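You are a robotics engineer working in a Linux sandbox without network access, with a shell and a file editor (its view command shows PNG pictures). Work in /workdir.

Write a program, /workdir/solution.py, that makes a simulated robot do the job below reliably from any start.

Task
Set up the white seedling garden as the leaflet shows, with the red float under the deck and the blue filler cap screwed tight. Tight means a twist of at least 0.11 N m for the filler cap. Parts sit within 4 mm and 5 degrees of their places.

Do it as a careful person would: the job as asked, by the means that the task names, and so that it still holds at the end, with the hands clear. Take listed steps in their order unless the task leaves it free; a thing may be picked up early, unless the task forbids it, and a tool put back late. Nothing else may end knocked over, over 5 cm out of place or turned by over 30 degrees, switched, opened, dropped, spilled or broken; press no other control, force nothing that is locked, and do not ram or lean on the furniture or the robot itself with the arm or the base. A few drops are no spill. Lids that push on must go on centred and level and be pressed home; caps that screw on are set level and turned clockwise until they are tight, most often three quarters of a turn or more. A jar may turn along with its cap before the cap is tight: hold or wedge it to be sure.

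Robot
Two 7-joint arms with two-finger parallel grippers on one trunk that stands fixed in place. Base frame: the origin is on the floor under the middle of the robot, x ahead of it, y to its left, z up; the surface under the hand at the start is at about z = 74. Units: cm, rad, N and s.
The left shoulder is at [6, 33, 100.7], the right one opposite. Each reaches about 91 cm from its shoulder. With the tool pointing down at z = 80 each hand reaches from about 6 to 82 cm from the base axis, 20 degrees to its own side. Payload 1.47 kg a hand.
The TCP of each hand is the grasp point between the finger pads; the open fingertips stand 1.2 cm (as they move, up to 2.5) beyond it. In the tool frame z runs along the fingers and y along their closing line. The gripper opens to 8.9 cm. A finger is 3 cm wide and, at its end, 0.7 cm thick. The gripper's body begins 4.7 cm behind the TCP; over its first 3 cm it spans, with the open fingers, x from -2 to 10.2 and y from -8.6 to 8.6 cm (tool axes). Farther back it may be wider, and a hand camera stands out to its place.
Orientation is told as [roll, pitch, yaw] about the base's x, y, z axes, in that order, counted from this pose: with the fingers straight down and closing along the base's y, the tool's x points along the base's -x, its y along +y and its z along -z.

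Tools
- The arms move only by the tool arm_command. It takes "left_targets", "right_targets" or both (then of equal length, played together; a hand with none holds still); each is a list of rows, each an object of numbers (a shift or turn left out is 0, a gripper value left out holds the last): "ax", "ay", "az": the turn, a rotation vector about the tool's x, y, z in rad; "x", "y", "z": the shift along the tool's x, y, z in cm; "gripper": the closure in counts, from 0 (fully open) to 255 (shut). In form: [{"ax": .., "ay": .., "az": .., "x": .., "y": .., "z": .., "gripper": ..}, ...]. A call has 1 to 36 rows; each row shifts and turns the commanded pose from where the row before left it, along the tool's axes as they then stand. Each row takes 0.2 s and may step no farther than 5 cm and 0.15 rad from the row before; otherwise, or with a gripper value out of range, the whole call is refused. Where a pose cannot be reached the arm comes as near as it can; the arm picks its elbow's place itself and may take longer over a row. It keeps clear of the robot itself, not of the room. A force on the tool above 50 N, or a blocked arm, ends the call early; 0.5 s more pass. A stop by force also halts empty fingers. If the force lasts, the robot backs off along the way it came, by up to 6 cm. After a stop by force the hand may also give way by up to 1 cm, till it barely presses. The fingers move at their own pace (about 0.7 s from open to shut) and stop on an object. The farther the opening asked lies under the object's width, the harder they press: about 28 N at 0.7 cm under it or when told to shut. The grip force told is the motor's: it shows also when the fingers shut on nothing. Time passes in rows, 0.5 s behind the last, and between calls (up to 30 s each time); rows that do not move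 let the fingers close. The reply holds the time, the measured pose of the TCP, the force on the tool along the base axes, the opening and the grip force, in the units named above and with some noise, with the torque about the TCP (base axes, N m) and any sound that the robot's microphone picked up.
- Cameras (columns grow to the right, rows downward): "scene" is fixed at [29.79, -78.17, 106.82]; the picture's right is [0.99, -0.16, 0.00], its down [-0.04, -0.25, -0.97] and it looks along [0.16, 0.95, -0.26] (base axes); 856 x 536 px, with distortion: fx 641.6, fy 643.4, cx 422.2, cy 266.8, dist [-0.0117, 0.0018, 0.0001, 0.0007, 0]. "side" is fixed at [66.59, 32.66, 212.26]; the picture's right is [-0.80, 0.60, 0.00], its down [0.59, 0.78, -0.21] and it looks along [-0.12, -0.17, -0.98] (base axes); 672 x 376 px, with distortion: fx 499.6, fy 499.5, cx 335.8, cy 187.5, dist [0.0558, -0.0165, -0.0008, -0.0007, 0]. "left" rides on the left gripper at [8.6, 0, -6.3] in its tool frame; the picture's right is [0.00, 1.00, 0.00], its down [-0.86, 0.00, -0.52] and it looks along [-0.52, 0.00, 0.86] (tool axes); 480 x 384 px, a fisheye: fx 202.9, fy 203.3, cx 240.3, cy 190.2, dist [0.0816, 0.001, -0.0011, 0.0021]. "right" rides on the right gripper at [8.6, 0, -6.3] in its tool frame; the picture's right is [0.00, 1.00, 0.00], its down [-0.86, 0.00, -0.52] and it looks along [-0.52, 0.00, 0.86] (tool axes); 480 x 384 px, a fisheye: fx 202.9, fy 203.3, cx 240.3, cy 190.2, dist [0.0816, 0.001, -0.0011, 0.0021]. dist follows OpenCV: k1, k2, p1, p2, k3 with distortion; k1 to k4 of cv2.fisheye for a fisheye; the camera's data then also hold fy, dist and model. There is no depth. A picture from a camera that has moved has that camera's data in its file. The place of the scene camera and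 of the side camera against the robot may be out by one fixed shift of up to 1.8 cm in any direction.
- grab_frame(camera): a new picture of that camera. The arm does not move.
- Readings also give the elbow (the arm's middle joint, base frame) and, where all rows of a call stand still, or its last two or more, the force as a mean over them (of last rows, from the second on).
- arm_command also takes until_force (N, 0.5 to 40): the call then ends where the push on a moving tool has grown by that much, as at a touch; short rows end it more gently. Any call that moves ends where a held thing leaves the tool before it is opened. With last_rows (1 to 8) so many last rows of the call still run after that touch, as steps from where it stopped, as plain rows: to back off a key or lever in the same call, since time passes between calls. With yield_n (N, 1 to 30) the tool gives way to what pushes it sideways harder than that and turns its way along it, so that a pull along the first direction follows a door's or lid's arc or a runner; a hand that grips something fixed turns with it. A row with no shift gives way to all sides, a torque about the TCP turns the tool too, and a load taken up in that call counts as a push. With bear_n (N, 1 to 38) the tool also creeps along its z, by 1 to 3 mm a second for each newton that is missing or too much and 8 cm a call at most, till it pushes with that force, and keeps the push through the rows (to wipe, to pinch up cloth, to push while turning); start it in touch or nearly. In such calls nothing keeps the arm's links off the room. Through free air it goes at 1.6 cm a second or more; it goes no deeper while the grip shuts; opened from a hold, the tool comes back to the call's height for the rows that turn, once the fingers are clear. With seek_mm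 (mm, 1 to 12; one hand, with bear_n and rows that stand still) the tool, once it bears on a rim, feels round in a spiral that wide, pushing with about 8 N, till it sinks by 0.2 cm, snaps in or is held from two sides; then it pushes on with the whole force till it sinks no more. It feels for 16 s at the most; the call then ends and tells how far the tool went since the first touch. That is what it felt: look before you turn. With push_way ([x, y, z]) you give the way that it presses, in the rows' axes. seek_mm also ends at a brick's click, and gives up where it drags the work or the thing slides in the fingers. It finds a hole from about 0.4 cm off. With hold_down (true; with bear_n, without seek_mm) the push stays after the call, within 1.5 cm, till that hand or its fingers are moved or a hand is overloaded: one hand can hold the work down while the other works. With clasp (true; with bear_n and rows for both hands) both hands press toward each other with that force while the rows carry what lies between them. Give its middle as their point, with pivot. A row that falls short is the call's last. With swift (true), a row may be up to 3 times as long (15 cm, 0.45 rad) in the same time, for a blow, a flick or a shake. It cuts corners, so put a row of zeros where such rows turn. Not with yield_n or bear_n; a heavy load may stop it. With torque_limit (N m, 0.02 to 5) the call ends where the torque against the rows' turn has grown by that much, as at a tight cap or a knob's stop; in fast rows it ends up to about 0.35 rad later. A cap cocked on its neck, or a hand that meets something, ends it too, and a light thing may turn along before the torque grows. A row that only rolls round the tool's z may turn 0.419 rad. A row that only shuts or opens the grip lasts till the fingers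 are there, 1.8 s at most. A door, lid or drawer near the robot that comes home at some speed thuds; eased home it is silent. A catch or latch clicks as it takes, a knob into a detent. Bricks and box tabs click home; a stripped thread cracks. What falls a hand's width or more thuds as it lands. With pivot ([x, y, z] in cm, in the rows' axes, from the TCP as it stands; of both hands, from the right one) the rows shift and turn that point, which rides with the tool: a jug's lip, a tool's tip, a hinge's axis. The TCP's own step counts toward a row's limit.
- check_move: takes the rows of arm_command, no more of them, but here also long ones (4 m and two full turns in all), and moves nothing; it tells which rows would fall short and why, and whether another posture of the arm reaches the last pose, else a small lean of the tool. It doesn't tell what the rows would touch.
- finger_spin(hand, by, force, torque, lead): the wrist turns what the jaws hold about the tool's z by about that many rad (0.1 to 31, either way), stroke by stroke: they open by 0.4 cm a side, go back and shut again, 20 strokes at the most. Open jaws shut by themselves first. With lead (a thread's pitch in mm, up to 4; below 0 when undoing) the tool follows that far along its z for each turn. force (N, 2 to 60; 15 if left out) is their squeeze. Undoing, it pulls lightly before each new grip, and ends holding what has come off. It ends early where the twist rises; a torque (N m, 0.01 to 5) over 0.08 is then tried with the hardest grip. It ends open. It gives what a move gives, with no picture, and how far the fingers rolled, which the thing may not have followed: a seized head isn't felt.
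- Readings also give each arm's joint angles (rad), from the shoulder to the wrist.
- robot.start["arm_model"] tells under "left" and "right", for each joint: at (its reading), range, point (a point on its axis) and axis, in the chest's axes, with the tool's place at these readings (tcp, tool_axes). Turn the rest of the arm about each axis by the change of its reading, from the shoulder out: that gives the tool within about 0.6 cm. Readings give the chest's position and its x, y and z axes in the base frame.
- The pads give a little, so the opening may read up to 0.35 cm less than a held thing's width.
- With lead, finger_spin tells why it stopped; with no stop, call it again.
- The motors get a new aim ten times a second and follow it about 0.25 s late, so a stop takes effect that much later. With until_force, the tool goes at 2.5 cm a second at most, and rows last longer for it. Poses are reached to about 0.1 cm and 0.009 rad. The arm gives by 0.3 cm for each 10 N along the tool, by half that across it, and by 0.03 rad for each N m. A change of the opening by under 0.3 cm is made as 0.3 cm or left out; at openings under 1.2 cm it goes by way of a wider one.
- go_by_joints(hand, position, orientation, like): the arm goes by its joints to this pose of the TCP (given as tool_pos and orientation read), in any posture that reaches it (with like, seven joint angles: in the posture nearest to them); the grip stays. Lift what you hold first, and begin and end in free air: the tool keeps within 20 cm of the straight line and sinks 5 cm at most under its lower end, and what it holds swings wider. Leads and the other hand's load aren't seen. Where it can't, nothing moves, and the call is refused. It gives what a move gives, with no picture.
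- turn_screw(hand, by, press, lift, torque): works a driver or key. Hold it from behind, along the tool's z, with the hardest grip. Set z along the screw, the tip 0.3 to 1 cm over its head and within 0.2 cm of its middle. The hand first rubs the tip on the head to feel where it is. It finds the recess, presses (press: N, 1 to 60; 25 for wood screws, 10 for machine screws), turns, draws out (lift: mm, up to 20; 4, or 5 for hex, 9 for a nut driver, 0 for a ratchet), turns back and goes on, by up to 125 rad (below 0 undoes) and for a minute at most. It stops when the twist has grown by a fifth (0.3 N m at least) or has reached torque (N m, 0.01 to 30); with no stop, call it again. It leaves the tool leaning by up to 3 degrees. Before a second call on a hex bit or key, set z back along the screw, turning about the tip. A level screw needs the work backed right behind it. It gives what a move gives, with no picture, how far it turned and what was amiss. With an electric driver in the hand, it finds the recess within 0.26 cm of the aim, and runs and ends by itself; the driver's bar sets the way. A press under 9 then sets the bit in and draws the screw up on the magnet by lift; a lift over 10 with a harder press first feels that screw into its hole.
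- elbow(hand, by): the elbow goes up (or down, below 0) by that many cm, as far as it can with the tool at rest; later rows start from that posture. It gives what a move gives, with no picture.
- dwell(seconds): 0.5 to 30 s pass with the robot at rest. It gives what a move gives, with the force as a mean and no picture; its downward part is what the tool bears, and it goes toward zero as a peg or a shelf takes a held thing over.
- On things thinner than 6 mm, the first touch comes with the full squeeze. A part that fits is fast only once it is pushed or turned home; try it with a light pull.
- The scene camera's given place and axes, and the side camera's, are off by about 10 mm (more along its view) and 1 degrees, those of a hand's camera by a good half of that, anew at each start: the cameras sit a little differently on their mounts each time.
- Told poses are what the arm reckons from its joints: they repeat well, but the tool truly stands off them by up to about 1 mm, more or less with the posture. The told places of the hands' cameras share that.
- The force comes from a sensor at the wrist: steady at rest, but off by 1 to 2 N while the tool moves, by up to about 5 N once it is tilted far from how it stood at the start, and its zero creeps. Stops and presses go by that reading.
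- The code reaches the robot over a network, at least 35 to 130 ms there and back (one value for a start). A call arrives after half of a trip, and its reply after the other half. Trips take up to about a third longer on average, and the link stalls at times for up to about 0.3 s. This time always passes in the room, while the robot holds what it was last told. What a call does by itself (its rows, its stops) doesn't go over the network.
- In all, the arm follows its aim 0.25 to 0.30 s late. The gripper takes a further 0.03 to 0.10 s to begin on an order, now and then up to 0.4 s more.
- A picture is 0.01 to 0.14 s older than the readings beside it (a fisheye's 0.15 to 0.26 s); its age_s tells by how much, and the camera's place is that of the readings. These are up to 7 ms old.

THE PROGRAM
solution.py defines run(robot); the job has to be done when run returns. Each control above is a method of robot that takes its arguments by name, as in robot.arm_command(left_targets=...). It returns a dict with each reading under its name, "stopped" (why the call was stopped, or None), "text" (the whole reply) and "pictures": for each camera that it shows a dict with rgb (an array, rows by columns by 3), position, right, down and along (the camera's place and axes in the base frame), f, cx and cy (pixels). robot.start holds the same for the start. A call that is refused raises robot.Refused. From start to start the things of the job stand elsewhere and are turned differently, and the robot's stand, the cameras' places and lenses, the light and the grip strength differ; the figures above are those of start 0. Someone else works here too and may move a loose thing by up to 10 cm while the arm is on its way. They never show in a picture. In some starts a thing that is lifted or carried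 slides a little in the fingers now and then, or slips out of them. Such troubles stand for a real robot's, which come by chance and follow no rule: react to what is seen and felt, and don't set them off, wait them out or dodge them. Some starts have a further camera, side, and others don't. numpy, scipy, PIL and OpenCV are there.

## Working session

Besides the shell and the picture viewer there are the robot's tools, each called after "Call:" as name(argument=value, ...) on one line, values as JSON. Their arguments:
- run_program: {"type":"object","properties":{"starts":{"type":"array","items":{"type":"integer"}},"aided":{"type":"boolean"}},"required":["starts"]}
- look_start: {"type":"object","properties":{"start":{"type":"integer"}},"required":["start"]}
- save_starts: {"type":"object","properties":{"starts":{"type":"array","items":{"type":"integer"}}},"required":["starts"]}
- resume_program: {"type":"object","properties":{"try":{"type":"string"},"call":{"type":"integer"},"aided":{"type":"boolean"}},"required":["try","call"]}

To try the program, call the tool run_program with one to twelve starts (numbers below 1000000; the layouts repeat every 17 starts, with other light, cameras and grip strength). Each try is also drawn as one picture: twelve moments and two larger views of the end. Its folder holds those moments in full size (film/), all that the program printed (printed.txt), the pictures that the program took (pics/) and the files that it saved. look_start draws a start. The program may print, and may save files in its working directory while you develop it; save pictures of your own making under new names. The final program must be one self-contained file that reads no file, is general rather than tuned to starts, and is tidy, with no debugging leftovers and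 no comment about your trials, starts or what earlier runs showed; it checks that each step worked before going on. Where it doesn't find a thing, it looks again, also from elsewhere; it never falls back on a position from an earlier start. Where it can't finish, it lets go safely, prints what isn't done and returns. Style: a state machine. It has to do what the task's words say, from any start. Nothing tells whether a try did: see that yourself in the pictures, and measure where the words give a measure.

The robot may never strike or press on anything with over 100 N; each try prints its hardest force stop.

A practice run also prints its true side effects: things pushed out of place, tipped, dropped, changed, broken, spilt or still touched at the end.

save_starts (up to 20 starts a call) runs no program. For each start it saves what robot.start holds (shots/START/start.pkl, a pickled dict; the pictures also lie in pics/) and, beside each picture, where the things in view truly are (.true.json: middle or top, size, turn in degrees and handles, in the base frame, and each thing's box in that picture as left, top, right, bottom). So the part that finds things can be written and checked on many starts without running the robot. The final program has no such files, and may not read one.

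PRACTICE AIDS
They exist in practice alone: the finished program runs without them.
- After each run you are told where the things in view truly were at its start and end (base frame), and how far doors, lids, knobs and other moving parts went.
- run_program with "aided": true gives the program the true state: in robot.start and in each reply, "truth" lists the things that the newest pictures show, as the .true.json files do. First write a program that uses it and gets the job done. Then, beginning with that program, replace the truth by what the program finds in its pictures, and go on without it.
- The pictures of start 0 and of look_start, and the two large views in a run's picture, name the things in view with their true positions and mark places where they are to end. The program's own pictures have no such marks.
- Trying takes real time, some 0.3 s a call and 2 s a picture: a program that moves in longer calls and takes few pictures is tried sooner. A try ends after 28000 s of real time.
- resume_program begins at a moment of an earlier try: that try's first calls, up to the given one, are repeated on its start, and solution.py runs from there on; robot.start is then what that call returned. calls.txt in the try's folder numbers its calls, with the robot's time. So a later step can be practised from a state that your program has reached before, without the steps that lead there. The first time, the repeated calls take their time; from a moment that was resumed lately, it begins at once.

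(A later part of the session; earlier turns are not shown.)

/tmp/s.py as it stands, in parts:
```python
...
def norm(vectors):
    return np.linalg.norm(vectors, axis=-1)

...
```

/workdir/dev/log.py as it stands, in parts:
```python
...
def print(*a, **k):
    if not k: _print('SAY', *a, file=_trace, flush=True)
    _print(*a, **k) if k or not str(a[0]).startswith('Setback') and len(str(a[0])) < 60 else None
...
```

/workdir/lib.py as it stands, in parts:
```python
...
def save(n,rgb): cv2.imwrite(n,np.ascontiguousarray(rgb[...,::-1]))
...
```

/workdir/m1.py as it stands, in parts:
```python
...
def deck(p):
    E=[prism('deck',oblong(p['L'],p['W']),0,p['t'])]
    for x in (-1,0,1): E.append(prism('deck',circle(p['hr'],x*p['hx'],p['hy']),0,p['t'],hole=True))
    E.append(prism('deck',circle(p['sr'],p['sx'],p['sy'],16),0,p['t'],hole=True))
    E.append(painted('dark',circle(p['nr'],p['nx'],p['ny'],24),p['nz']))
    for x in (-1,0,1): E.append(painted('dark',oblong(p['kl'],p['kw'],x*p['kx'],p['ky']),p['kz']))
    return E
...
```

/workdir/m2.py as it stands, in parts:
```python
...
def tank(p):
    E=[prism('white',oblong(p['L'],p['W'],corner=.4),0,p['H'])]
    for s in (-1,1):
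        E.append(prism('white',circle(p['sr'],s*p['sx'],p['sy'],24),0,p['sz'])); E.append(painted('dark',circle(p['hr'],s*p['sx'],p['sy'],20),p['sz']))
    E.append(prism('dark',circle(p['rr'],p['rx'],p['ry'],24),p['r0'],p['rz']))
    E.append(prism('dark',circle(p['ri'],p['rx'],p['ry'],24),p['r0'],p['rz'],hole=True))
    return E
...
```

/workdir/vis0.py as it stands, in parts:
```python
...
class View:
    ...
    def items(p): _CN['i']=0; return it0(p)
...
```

View /tmp/end056_a.png

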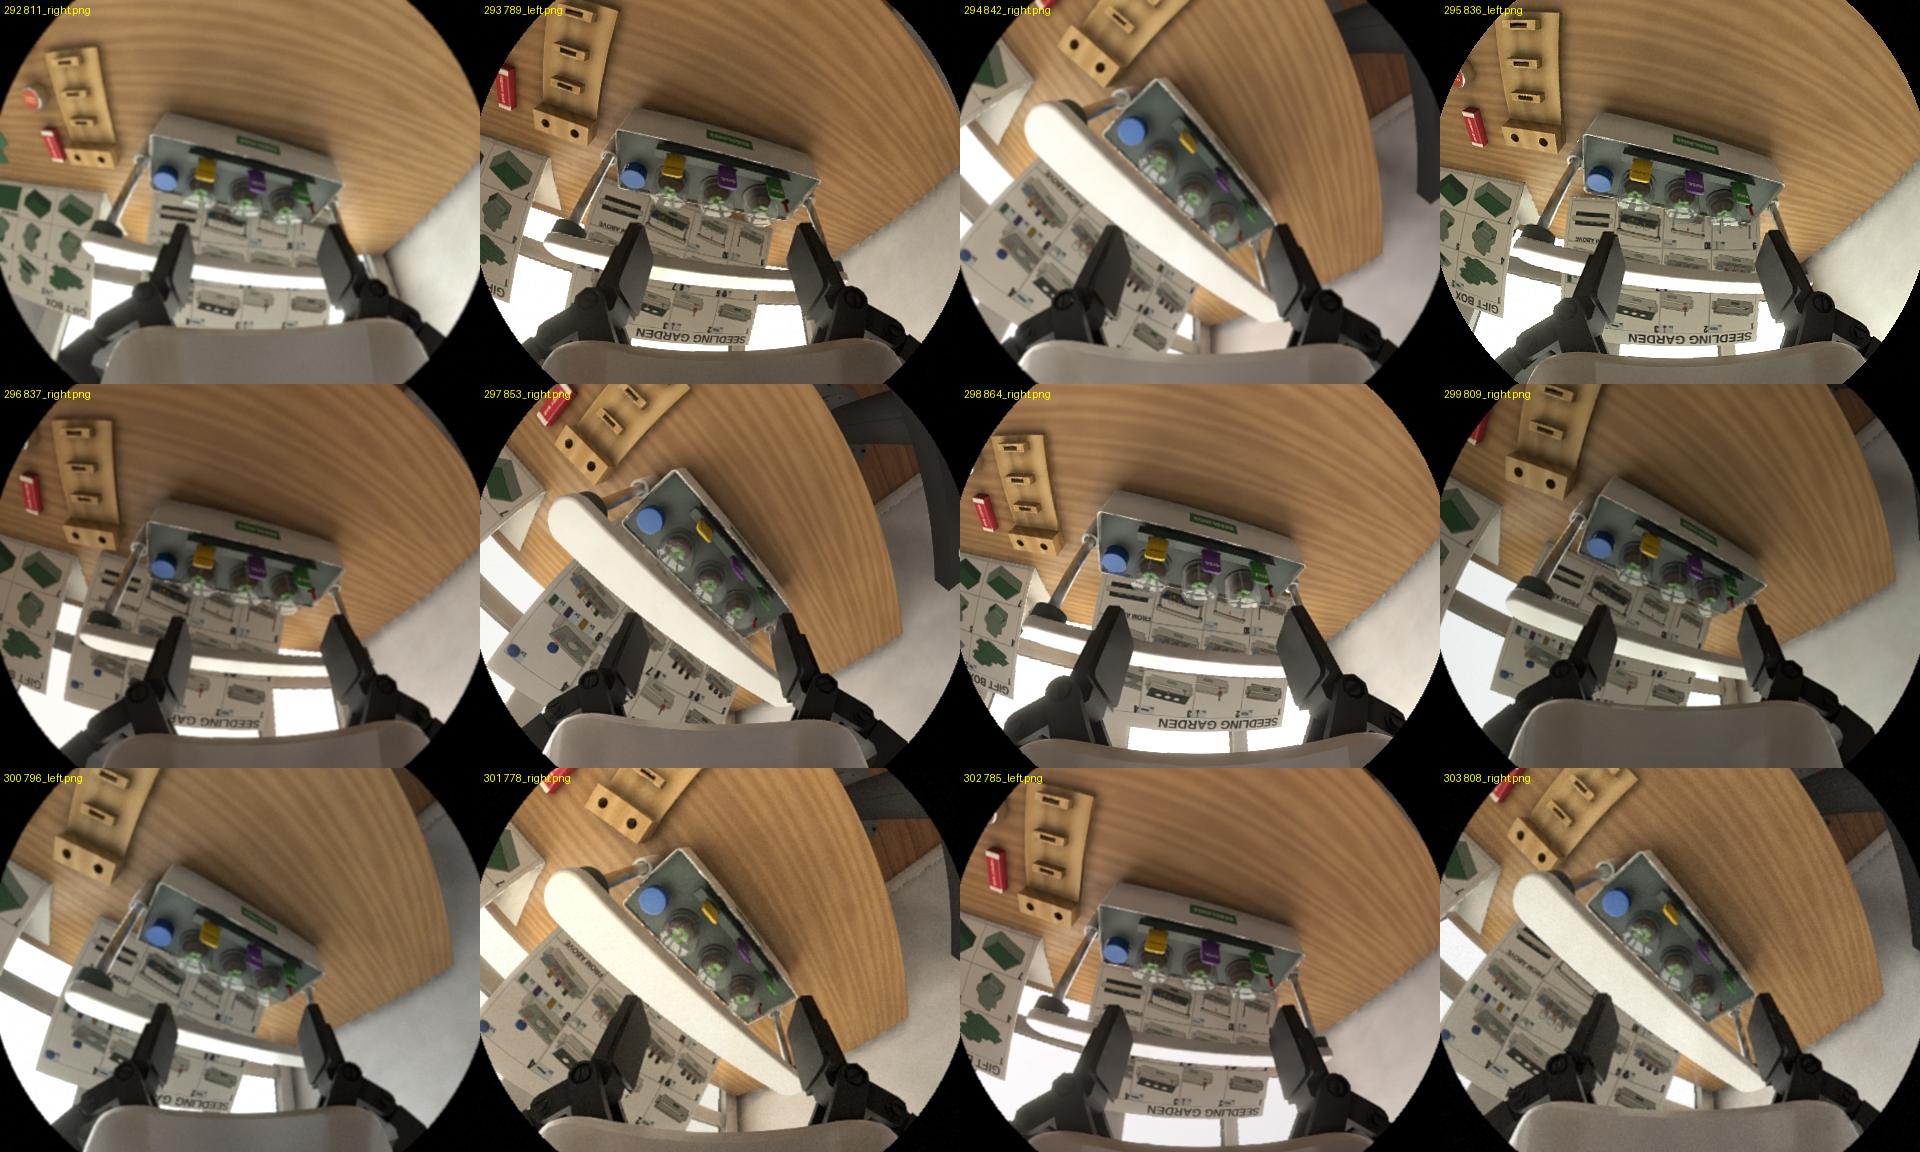

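View /tmp/end056_b.png

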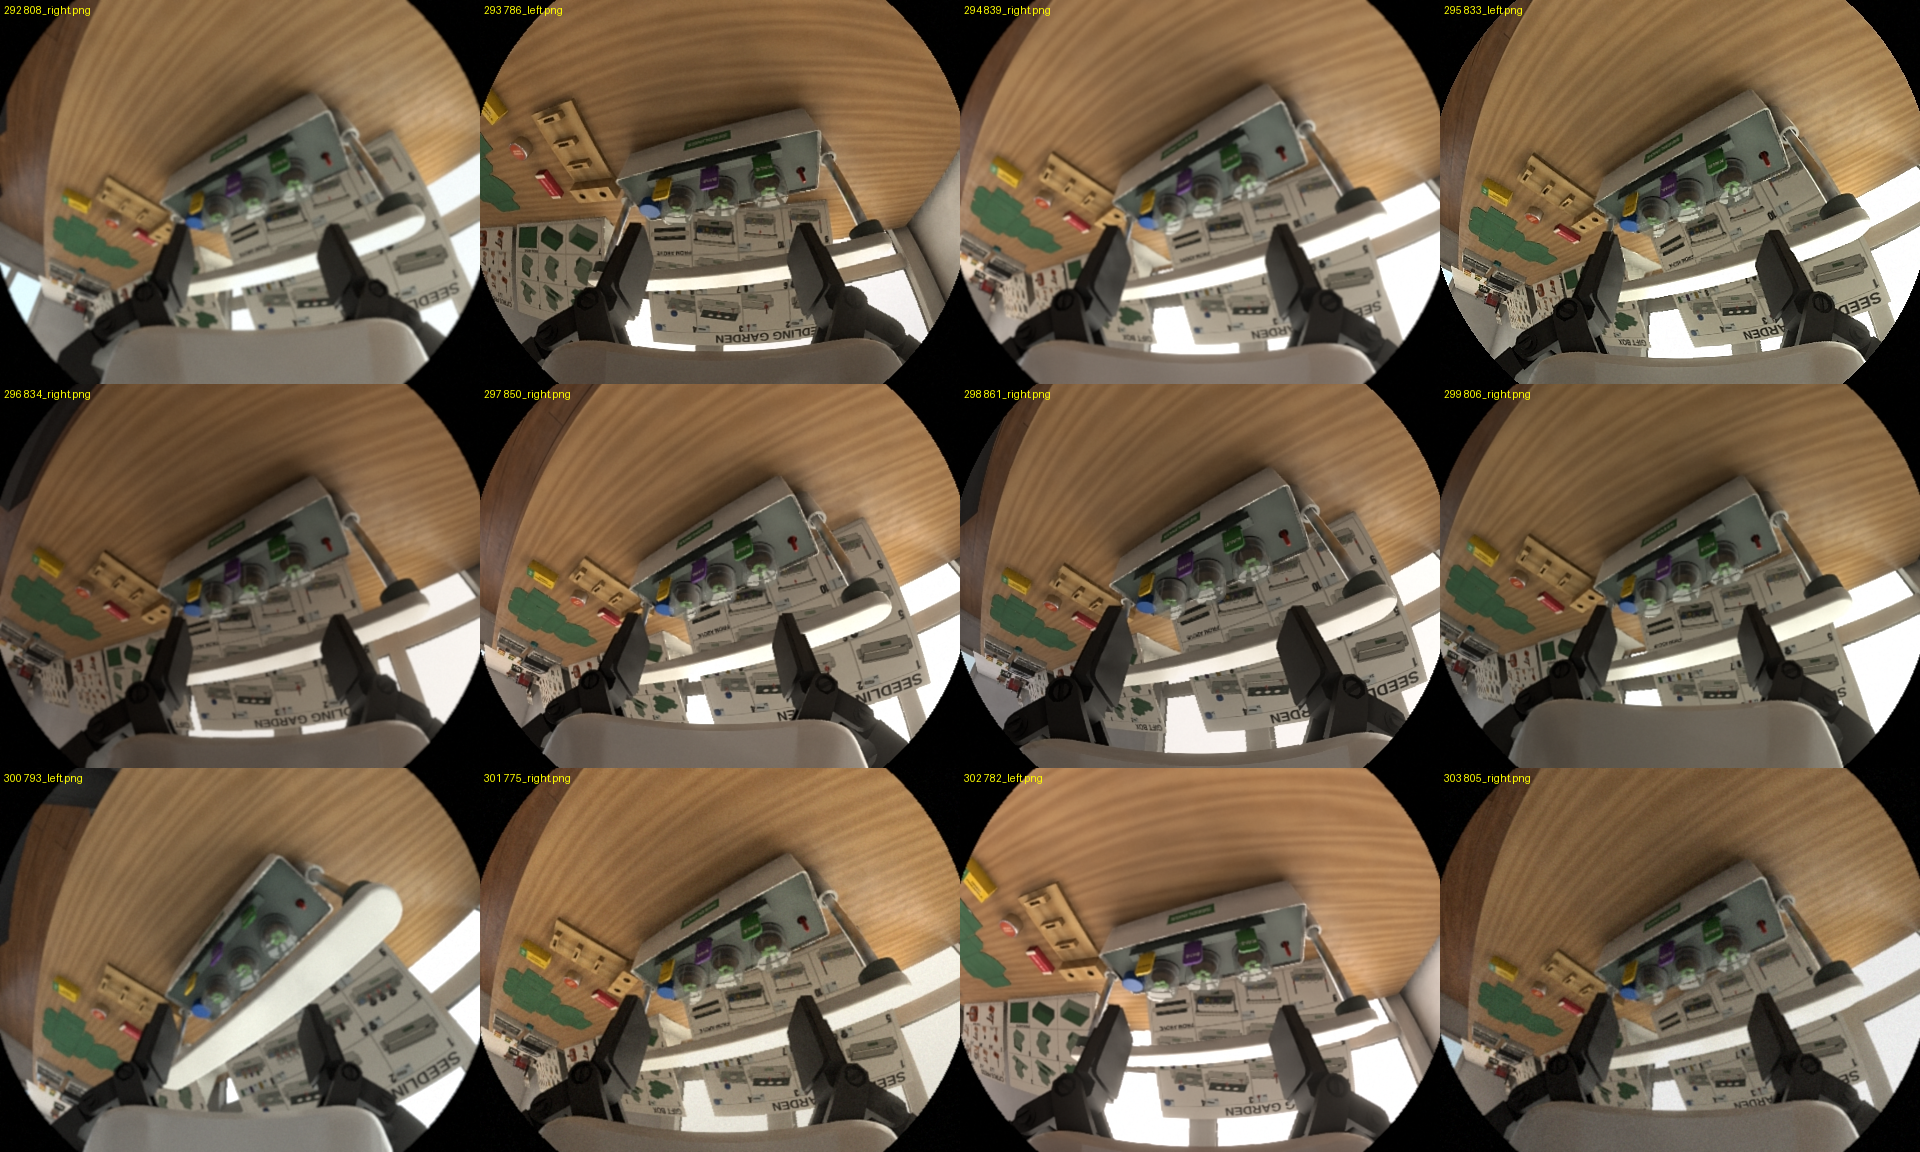

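```bash
cd /workdir && cat > /tmp/meas.py <<'E'
import numpy as np
# tank(x,y,turn) | float | deck(x,y,turn) | 3 cups | 3 plugs | 3 domes | kale basil chard | post   (true end positions, run 056)
D = {
292: "67.8 -6.3 -100|71.1 5.6|67.8 -6.3 -100|68.9 -6.4 67.7 -13.2 70.2 0.2|67.7 -13.1 69.0 -6.5 70.2 0.2|68.8 -6.4 67.6 -13.1 70.2 0.2|65.3 1.1 64.1 -5.5 62.9 -12.2|64.9 -22.3",
293: "62.5 3.8 -83|62.3 16.0|62.5 3.8 -83|63.8 4.0 62.8 10.8 64.6 -2.7|64.6 -2.8 62.8 10.8 63.8 4.0|63.8 4.0 62.7 10.8 64.5 -2.7|57.9 10.1 58.8 3.3 59.6 -3.4|64.5 -12.5",
294: "66.8 -1.8 -86|67.2 10.4|66.9 -1.8 -86|68.6 -8.7 68.0 -1.8 67.5 4.9|67.5 5.0 68.1 -1.8 68.5 -8.7|68.0 -1.9 68.5 -8.7 67.5 4.9|62.6 4.7 63.1 -2.1 63.6 -8.9|67.9 -18.1",
295: "72.4 4.9 -94|74.4 17.0|72.4 4.9 -94|73.5 4.7 73.2 -1.9 74.2 11.6|73.3 -1.9 73.5 4.7 74.2 11.5|73.5 4.7 74.2 11.6 73.2 -1.9|69.1 11.9 68.7 5.2 68.2 -1.7|71.3 -11.3",
296: "51.8 -9.8 -86|52.2 2.6|51.8 -9.8 -87|53.4 -16.5 52.5 -2.9 52.9 -9.7|52.5 -2.9 52.8 -9.8 53.4 -16.6|52.4 -3.0 52.8 -9.7 53.3 -16.5|47.6 -3.2 48.0 -10.0 48.4 -16.8|52.8 -26.0",
297: "64.4 -6.7 -91|65.8 5.5|64.5 -6.7 -91|65.6 -6.7 65.6 0.1 65.6 -13.5|65.6 0.0 65.7 -6.8 65.6 -13.4|65.5 -13.6 65.5 0.1 65.5 -6.8|60.8 0.2 60.7 -6.6 60.7 -13.4|64.3 -23.0",
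298: "56.4 -7.6 -95|58.6 4.4|56.5 -7.6 -94|57.7 -7.7 58.2 -0.9 57.2 -14.5|57.7 -7.7 58.1 -0.9 57.3 -14.5|57.8 -7.6 57.2 -14.5 58.2 -0.9|53.2 -0.6 52.7 -7.3 52.1 -14.1|55.1 -23.9",
299: "63.1 -11.3 -85|63.3 1.1|63.2 -11.2 -85|64.4 -11.0 64.9 -17.8 63.8 -4.4|64.5 -11.1 64.9 -17.8 63.8 -4.4|64.9 -17.8 64.5 -11.0 63.7 -4.4|58.9 -4.7 59.4 -11.5 59.9 -18.3|64.6 -27.5",
300: "68.6 5.7 -85|68.7 17.9|68.6 5.7 -85|69.2 12.6 69.8 5.7 70.4 -1.0|70.3 -1.0 69.2 12.7 69.7 5.8|69.2 12.6 69.8 5.7 70.4 -0.9|64.3 12.1 64.9 5.3 65.4 -1.5|69.9 -10.6",
301: "70.6 -5.8 -90|72.0 6.4|70.6 -5.9 -90|72.0 -5.9 71.9 -12.8 71.9 1.0|71.9 -12.7 71.9 1.0 71.9 -5.9|71.9 1.0 71.9 -12.7 72.0 -5.8|66.9 0.9 66.8 -5.9 66.9 -12.7|70.5 -22.1",
302: "72.3 2.3 -84|72.4 14.6|72.3 2.3 -85|72.8 9.2 73.5 2.3 74.2 -4.3|73.3 2.3 72.8 9.2 74.3 -4.4|73.4 2.3 72.8 9.2 74.2 -4.3|67.8 8.7 68.6 1.9 69.2 -4.8|73.9 -13.9",
303: "67.0 -8.3 -96|69.3 3.7|67.0 -8.2 -96|68.2 -8.3 67.5 -15.2 68.9 -1.5|68.2 -8.3 67.5 -15.2 68.9 -1.5|67.4 -15.2 68.2 -8.2 68.9 -1.5|63.9 -1.2 63.3 -7.9 62.5 -14.7|65.3 -24.5",
}
rows = []
for s, t in D.items():
    g = [np.array(p.split(), float) for p in t.split('|')]
    a = np.radians(g[0][2]); R = np.array([[np.cos(a), np.sin(a)], [-np.sin(a), np.cos(a)]])
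    loc = lambda v: (v.reshape(-1, 2) - g[0][:2]) @ R.T
    srt = lambda p: p[np.argsort(p[:, 0])]
    rows.append(np.vstack([loc(g[1]), loc(g[2][:2]), srt(loc(g[3])), srt(loc(g[4])), srt(loc(g[5])), loc(g[6]), loc(g[7])]))
rows = np.array(rows); m = np.median(rows, 0)
names = "float deck cup cup cup plug plug plug dome dome dome kale basil chard post".split()
for n, p, e in zip(names, m, np.linalg.norm(rows - m, axis=2).max(0)): print(f"{n:6} median in tank frame {p.round(2)}  worst offset {10*e:.1f} mm")
E
python3 /tmp/meas.py; sed -n '/^def lay_out/,/^$/p;' src/d_parts.py; grep -n "HOLES\|SLOTS\|SOCKET\|WELL\|FLOAT_AT\|RING" src/d_parts.py | head -12; grep -n "didn't come along" -B14 src/j_job.py | head -80
```

```text
float  median in tank frame [-12.21   1.22]  worst offset 1.9 mm
deck   median in tank frame [0. 0.]  worst offset 1.4 mm
cup    median in tank frame [-6.82  1.2 ]  worst offset 1.9 mm
cup    median in tank frame [-0.02  1.2 ]  worst offset 2.4 mm
cup    median in tank frame [6.8  1.25]  worst offset 2.2 mm
plug   median in tank frame [-6.82  1.19]  worst offset 1.8 mm
plug   median in tank frame [0.03 1.26]  worst offset 2.7 mm
plug   median in tank frame [6.81 1.25]  worst offset 2.4 mm
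dome   median in tank frame [-6.82  1.2 ]  worst offset 2.2 mm
dome   median in tank frame [-0.01  1.19]  worst offset 2.8 mm
dome   median in tank frame [6.78 1.22]  worst offset 2.4 mm
kale   median in tank frame [-6.8  -3.74]  worst offset 2.0 mm
basil  median in tank frame [-0.   -3.72]  worst offset 1.6 mm
chard  median in tank frame [ 6.81 -3.78]  worst offset 2.0 mm
post   median in tank frame [16.29 -0.02]  worst offset 2.1 mm
29:STEM_X, NECK_X, SOCKET_X = -12.2, 12.2, 16.3
31:FOOT, FLOOR, LEDGE, RIM, SOCKET_TOP = 0.2, 0.55, 6.0, 7.07, 6.57
33:WELL = Kind("well", [peg(1.6, FLOOR, 2.0, STEM_X, HOLE_Y)],
38:    [block(30, 11, RIM, RIM, colour="white"), block(30, 11, 0, FLOOR), *WELL.solids]
41:    + [peg(1.37, 0, SOCKET_TOP, x) for x in (-SOCKET_X, SOCKET_X)]
42:    + [peg(1.37, SOCKET_TOP, SOCKET_TOP, x, colour="white") for x in (-SOCKET_X, SOCKET_X)]
44:    [prism("white", oblong(30, 11, corner=0.4), FOOT, RIM), *WELL.edges]
45:    + [prism("white", circle(1.37, x, 0, 24), FOOT, SOCKET_TOP) for x in (-SOCKET_X, SOCKET_X)])
124:    + [peg(1.85, 0, 2.75, x) for x in (-SOCKET_X, SOCKET_X)],
126:    + [prism("slate", circle(1.8, x, 0, 24), 0, 1.7) for x in (-SOCKET_X, SOCKET_X)],
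163-        hand.shift(part.frame @ hold)
164-        if part.lies_flat:
165-            hand.shift(raised(hand.frame, -0.5), step=0.1, until_force=2)
166-            hand.shift(raised(hand.frame, 0.1))
167-        hand.set_opening(0)
168-        if abs(hand.opening - grip.width + 0.15) > 0.45:
169-            raise Setback(f"the fingers didn't close on the {part.name}")
170-        self.origin, self.misses, self.usual_share, self.patience = part.frame, 0, 1.0, self.setbacks + 2
171-        self.targets = [self.step, *places_aside(room, part), aside(part.kind, part.frame)]
172-        part.mount(hand)
173-        part.local = pose((0, -carry(part.local, grip.point)[1], 0)) @ part.local
174-        if part.kind is CAP and self.step.base and is_at(part, raised(self.destination, 0.35)):
175-            return self.tighten
176-        if hand.shift(raised(hand.frame, PICK_RISE), step=2.5) or not hand.grips:
177:            raise Setback(f"the {part.name} didn't come along")
```

View /workdir/runs/056_start296/film.png

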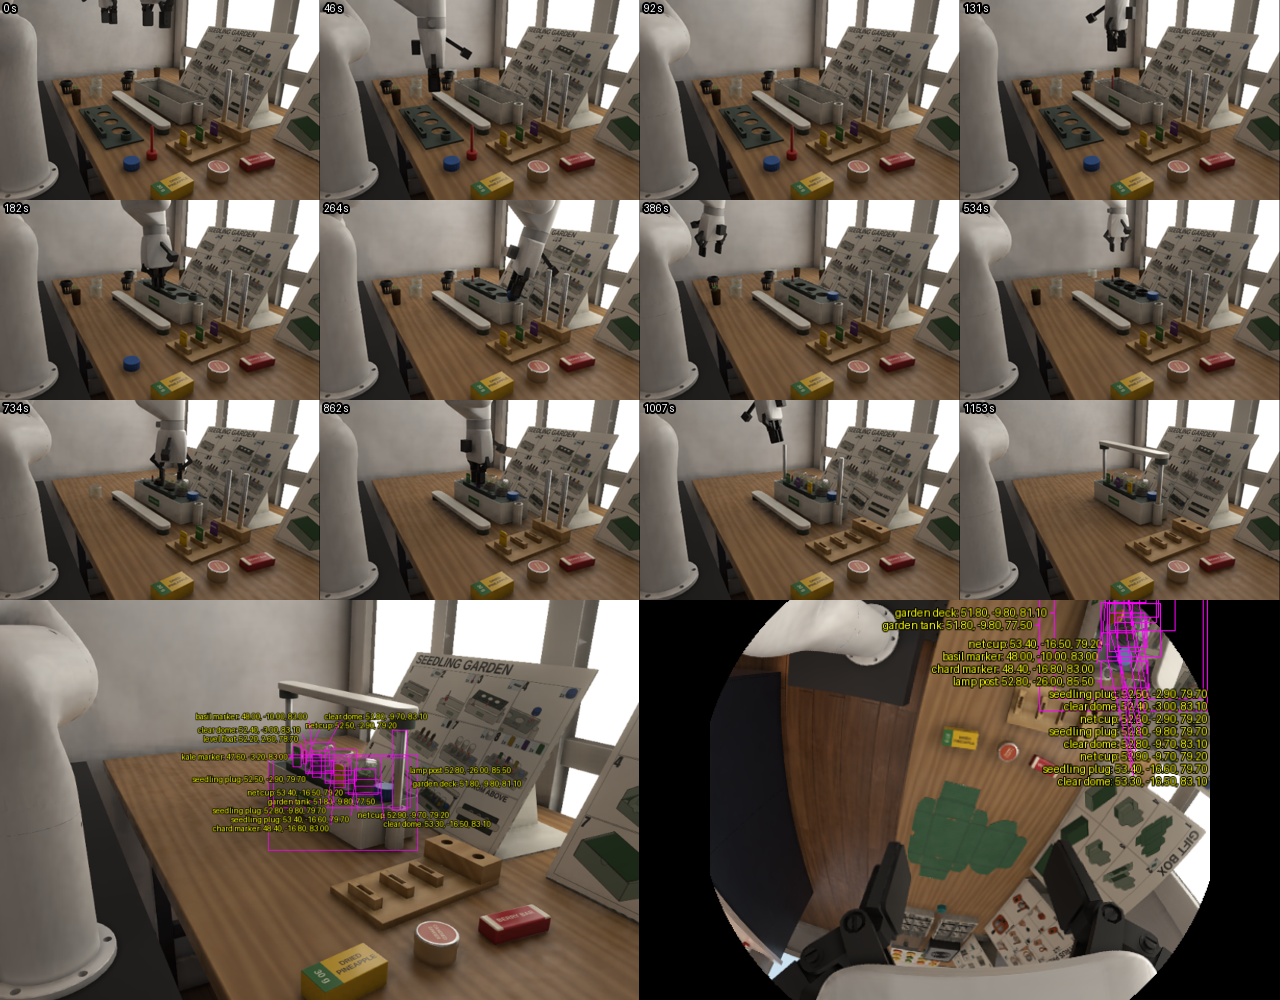

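View /workdir/runs/056_start298/film.png

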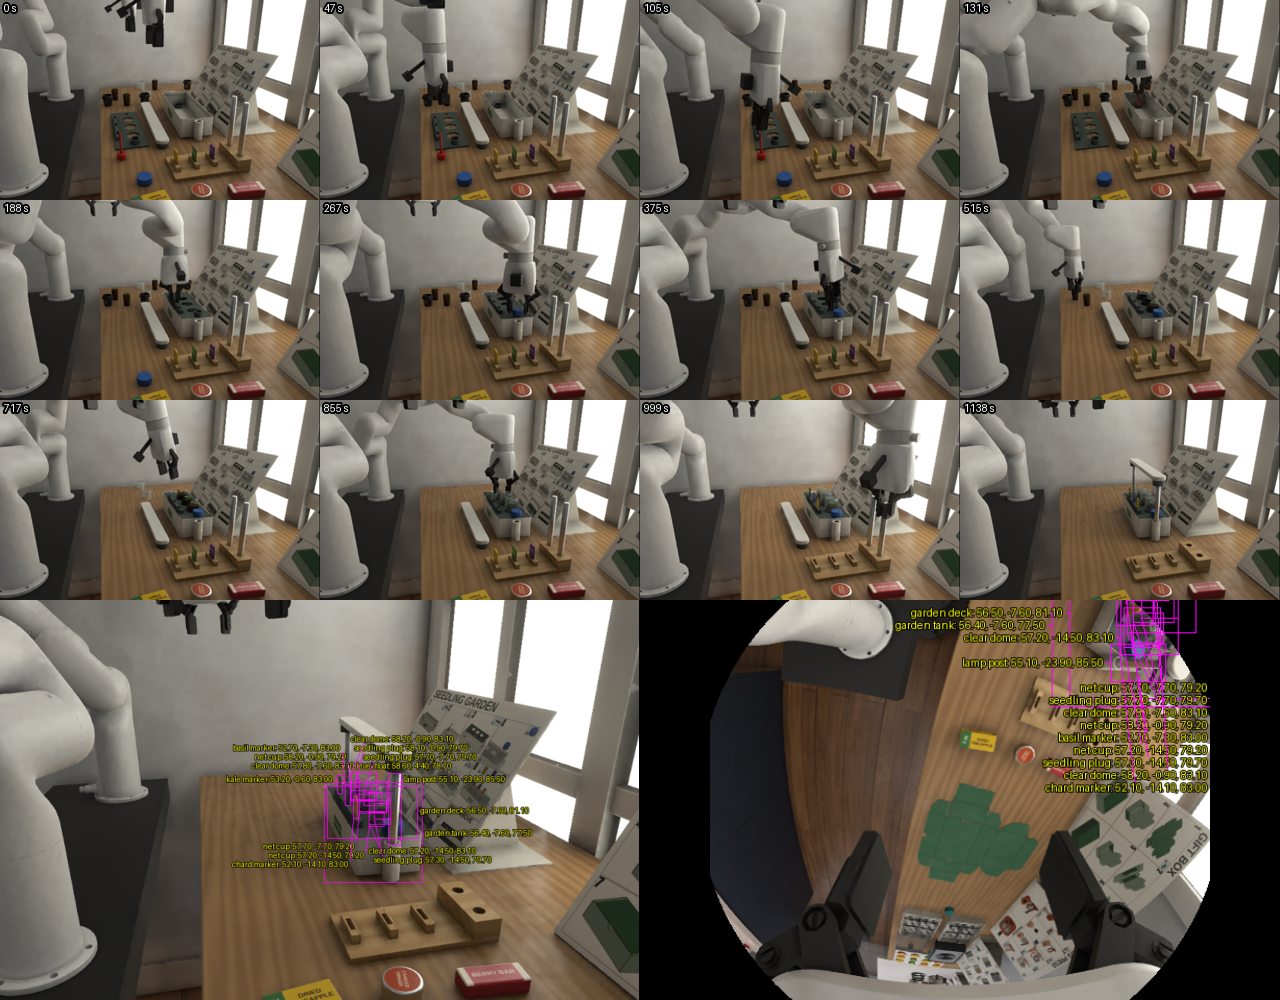

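```bash
cd /workdir && cat > /tmp/strip.py <<'E'
import sys, glob, os
from PIL import Image, ImageDraw
d, lo, hi, out = sys.argv[1], int(sys.argv[2]), int(sys.argv[3]), sys.argv[4]
ps = sorted(glob.glob(f'runs/{d}/pics/*.png'), key=lambda p: int(os.path.basename(p).split('_')[0]))
ps = [p for p in ps if lo <= int(os.path.basename(p).split('_')[0]) <= hi]
W, H, C = 240, 192, 8
im = Image.new('RGB', (W*C, H*((len(ps)+C-1)//C)))
for i, p in enumerate(ps):
    t = Image.open(p).convert('RGB').resize((W, H))
    ImageDraw.Draw(t).text((4, 4), os.path.basename(p), fill='yellow')
    im.paste(t, (W*(i % C), H*(i//C)))
im.save(out); print(len(ps))
E
python3 /tmp/strip.py 056_start296 765 825 /tmp/s296.png; python3 /tmp/strip.py 056_start298 385 560 /tmp/s298.png
```

```text
15
37
```

View /tmp/s296.png

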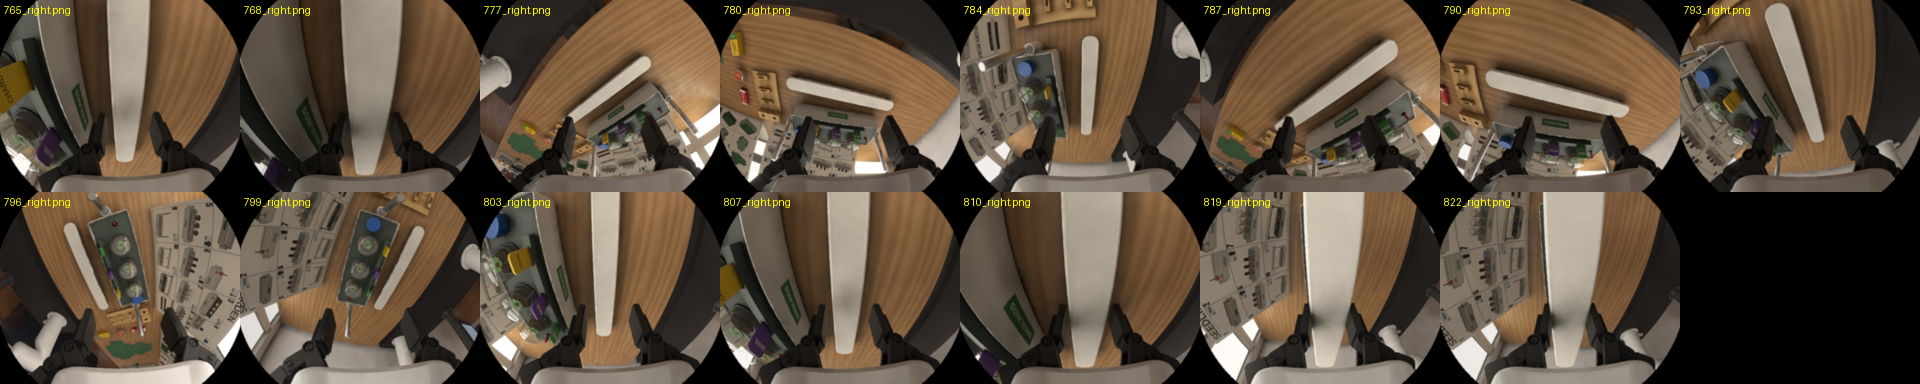

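View /tmp/s298.png

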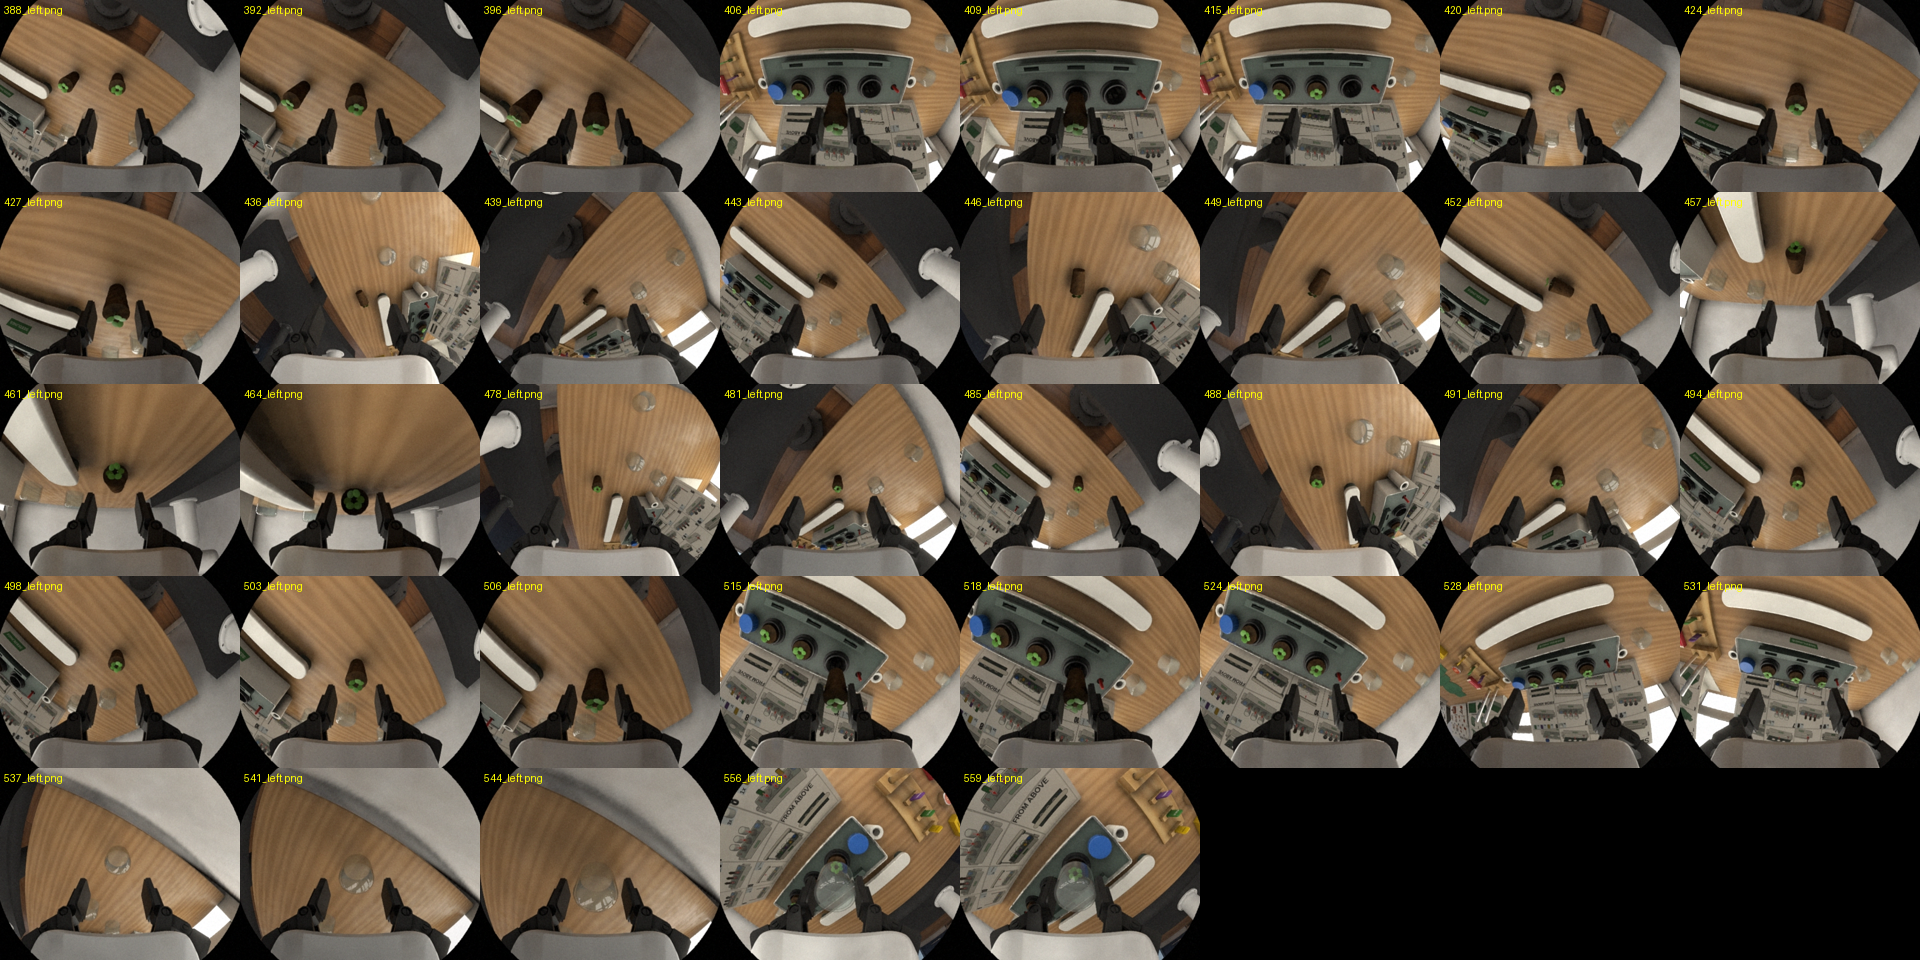

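```bash
cd /workdir; md5sum solution.py; grep -n -i "trial\|earlier\|debug\|TODO\|practice\|layout\|\bstarts\b" solution.py; grep -n "print(" solution.py; sed -n 1,30p solution.py
```

```text
de75cf0d7c9562df8946ad82eccaa844  solution.py
125:    def __init__(self, colour, starts, ends, first, second, is_painted=False, spacing=0.4):
126:        counts = np.maximum(1, np.round(norm(ends - starts) / spacing).astype(int))
127:        index = np.repeat(np.arange(len(starts)), counts)
130:        self.points = starts[index] + share * (ends - starts)[index]
131:        self.tangents = unit(ends - starts)[index]
167:    starts = np.c_[outline, np.full(len(outline), z)] @ turn(turned).T
168:    ends, face = np.roll(starts, -1, axis=0), turn(turned) @ UP
169:    return Edges(colour, starts, ends, np.broadcast_to(face, starts.shape),
170:                 unit(np.cross(ends - starts, face)), is_painted=True, spacing=0.25)
1470:        starts = [thing.frame, *hull.guesses(12)] if hull else [thing.frame]
1471:        free = fit_from(starts, thing, views, others, loose(kind, 0.4))
1492:        starts = [[frame, raised(frame, 1.2)] for frame in self.missing[thing]]
1494:            starts += [[frame @ nudge((0, 0, 0, *tip, 0)) for tip in TIPS] for frame, _
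1496:        matches = [fit_from(frames, thing, views, others, loose(kind, 0.6)) for frames in starts]
1527:# A part goes to its seat on the part of an earlier step, its base. It comes in from lead above
1778:                print(f"Setback: {trouble}")
1851:        print(f"The {next(iter(room.missing)).name} is nowhere to be seen.")
1877:        print(f"No hand has a way to take the {part.name} from where it seems to be.")
2156:        print("Not done: " + ", ".join(left) if left else "The garden is set up.")
"""Assemble the seedling garden as its leaflet shows.

A state machine takes the leaflet's steps in order: float, deck, filler cap, net cups, plugs,
domes, markers, posts, lamp bar. Parts are found and measured by fitting their shapes to the
hand cameras' pictures, and each step is checked before the next begins. Units: cm, rad, N.
"""
from collections import namedtuple
from contextlib import suppress
from copy import copy
from itertools import chain, product

import cv2
import numpy as np
from scipy import ndimage
from scipy.sparse.csgraph import dijkstra
from scipy.spatial.transform import Rotation

TABLE = 74.0
AHEAD, LEFT, UP = np.eye(3)
TOOL_DOWN = np.diag([-1.0, 1.0, -1.0])
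HANDS = ("left", "right")


class Setback(Exception):
    """A step went wrong in a way that another attempt may mend."""


class Unreachable(Setback):
    """An arm has no clear posture or way for a move; it hasn't moved."""
```

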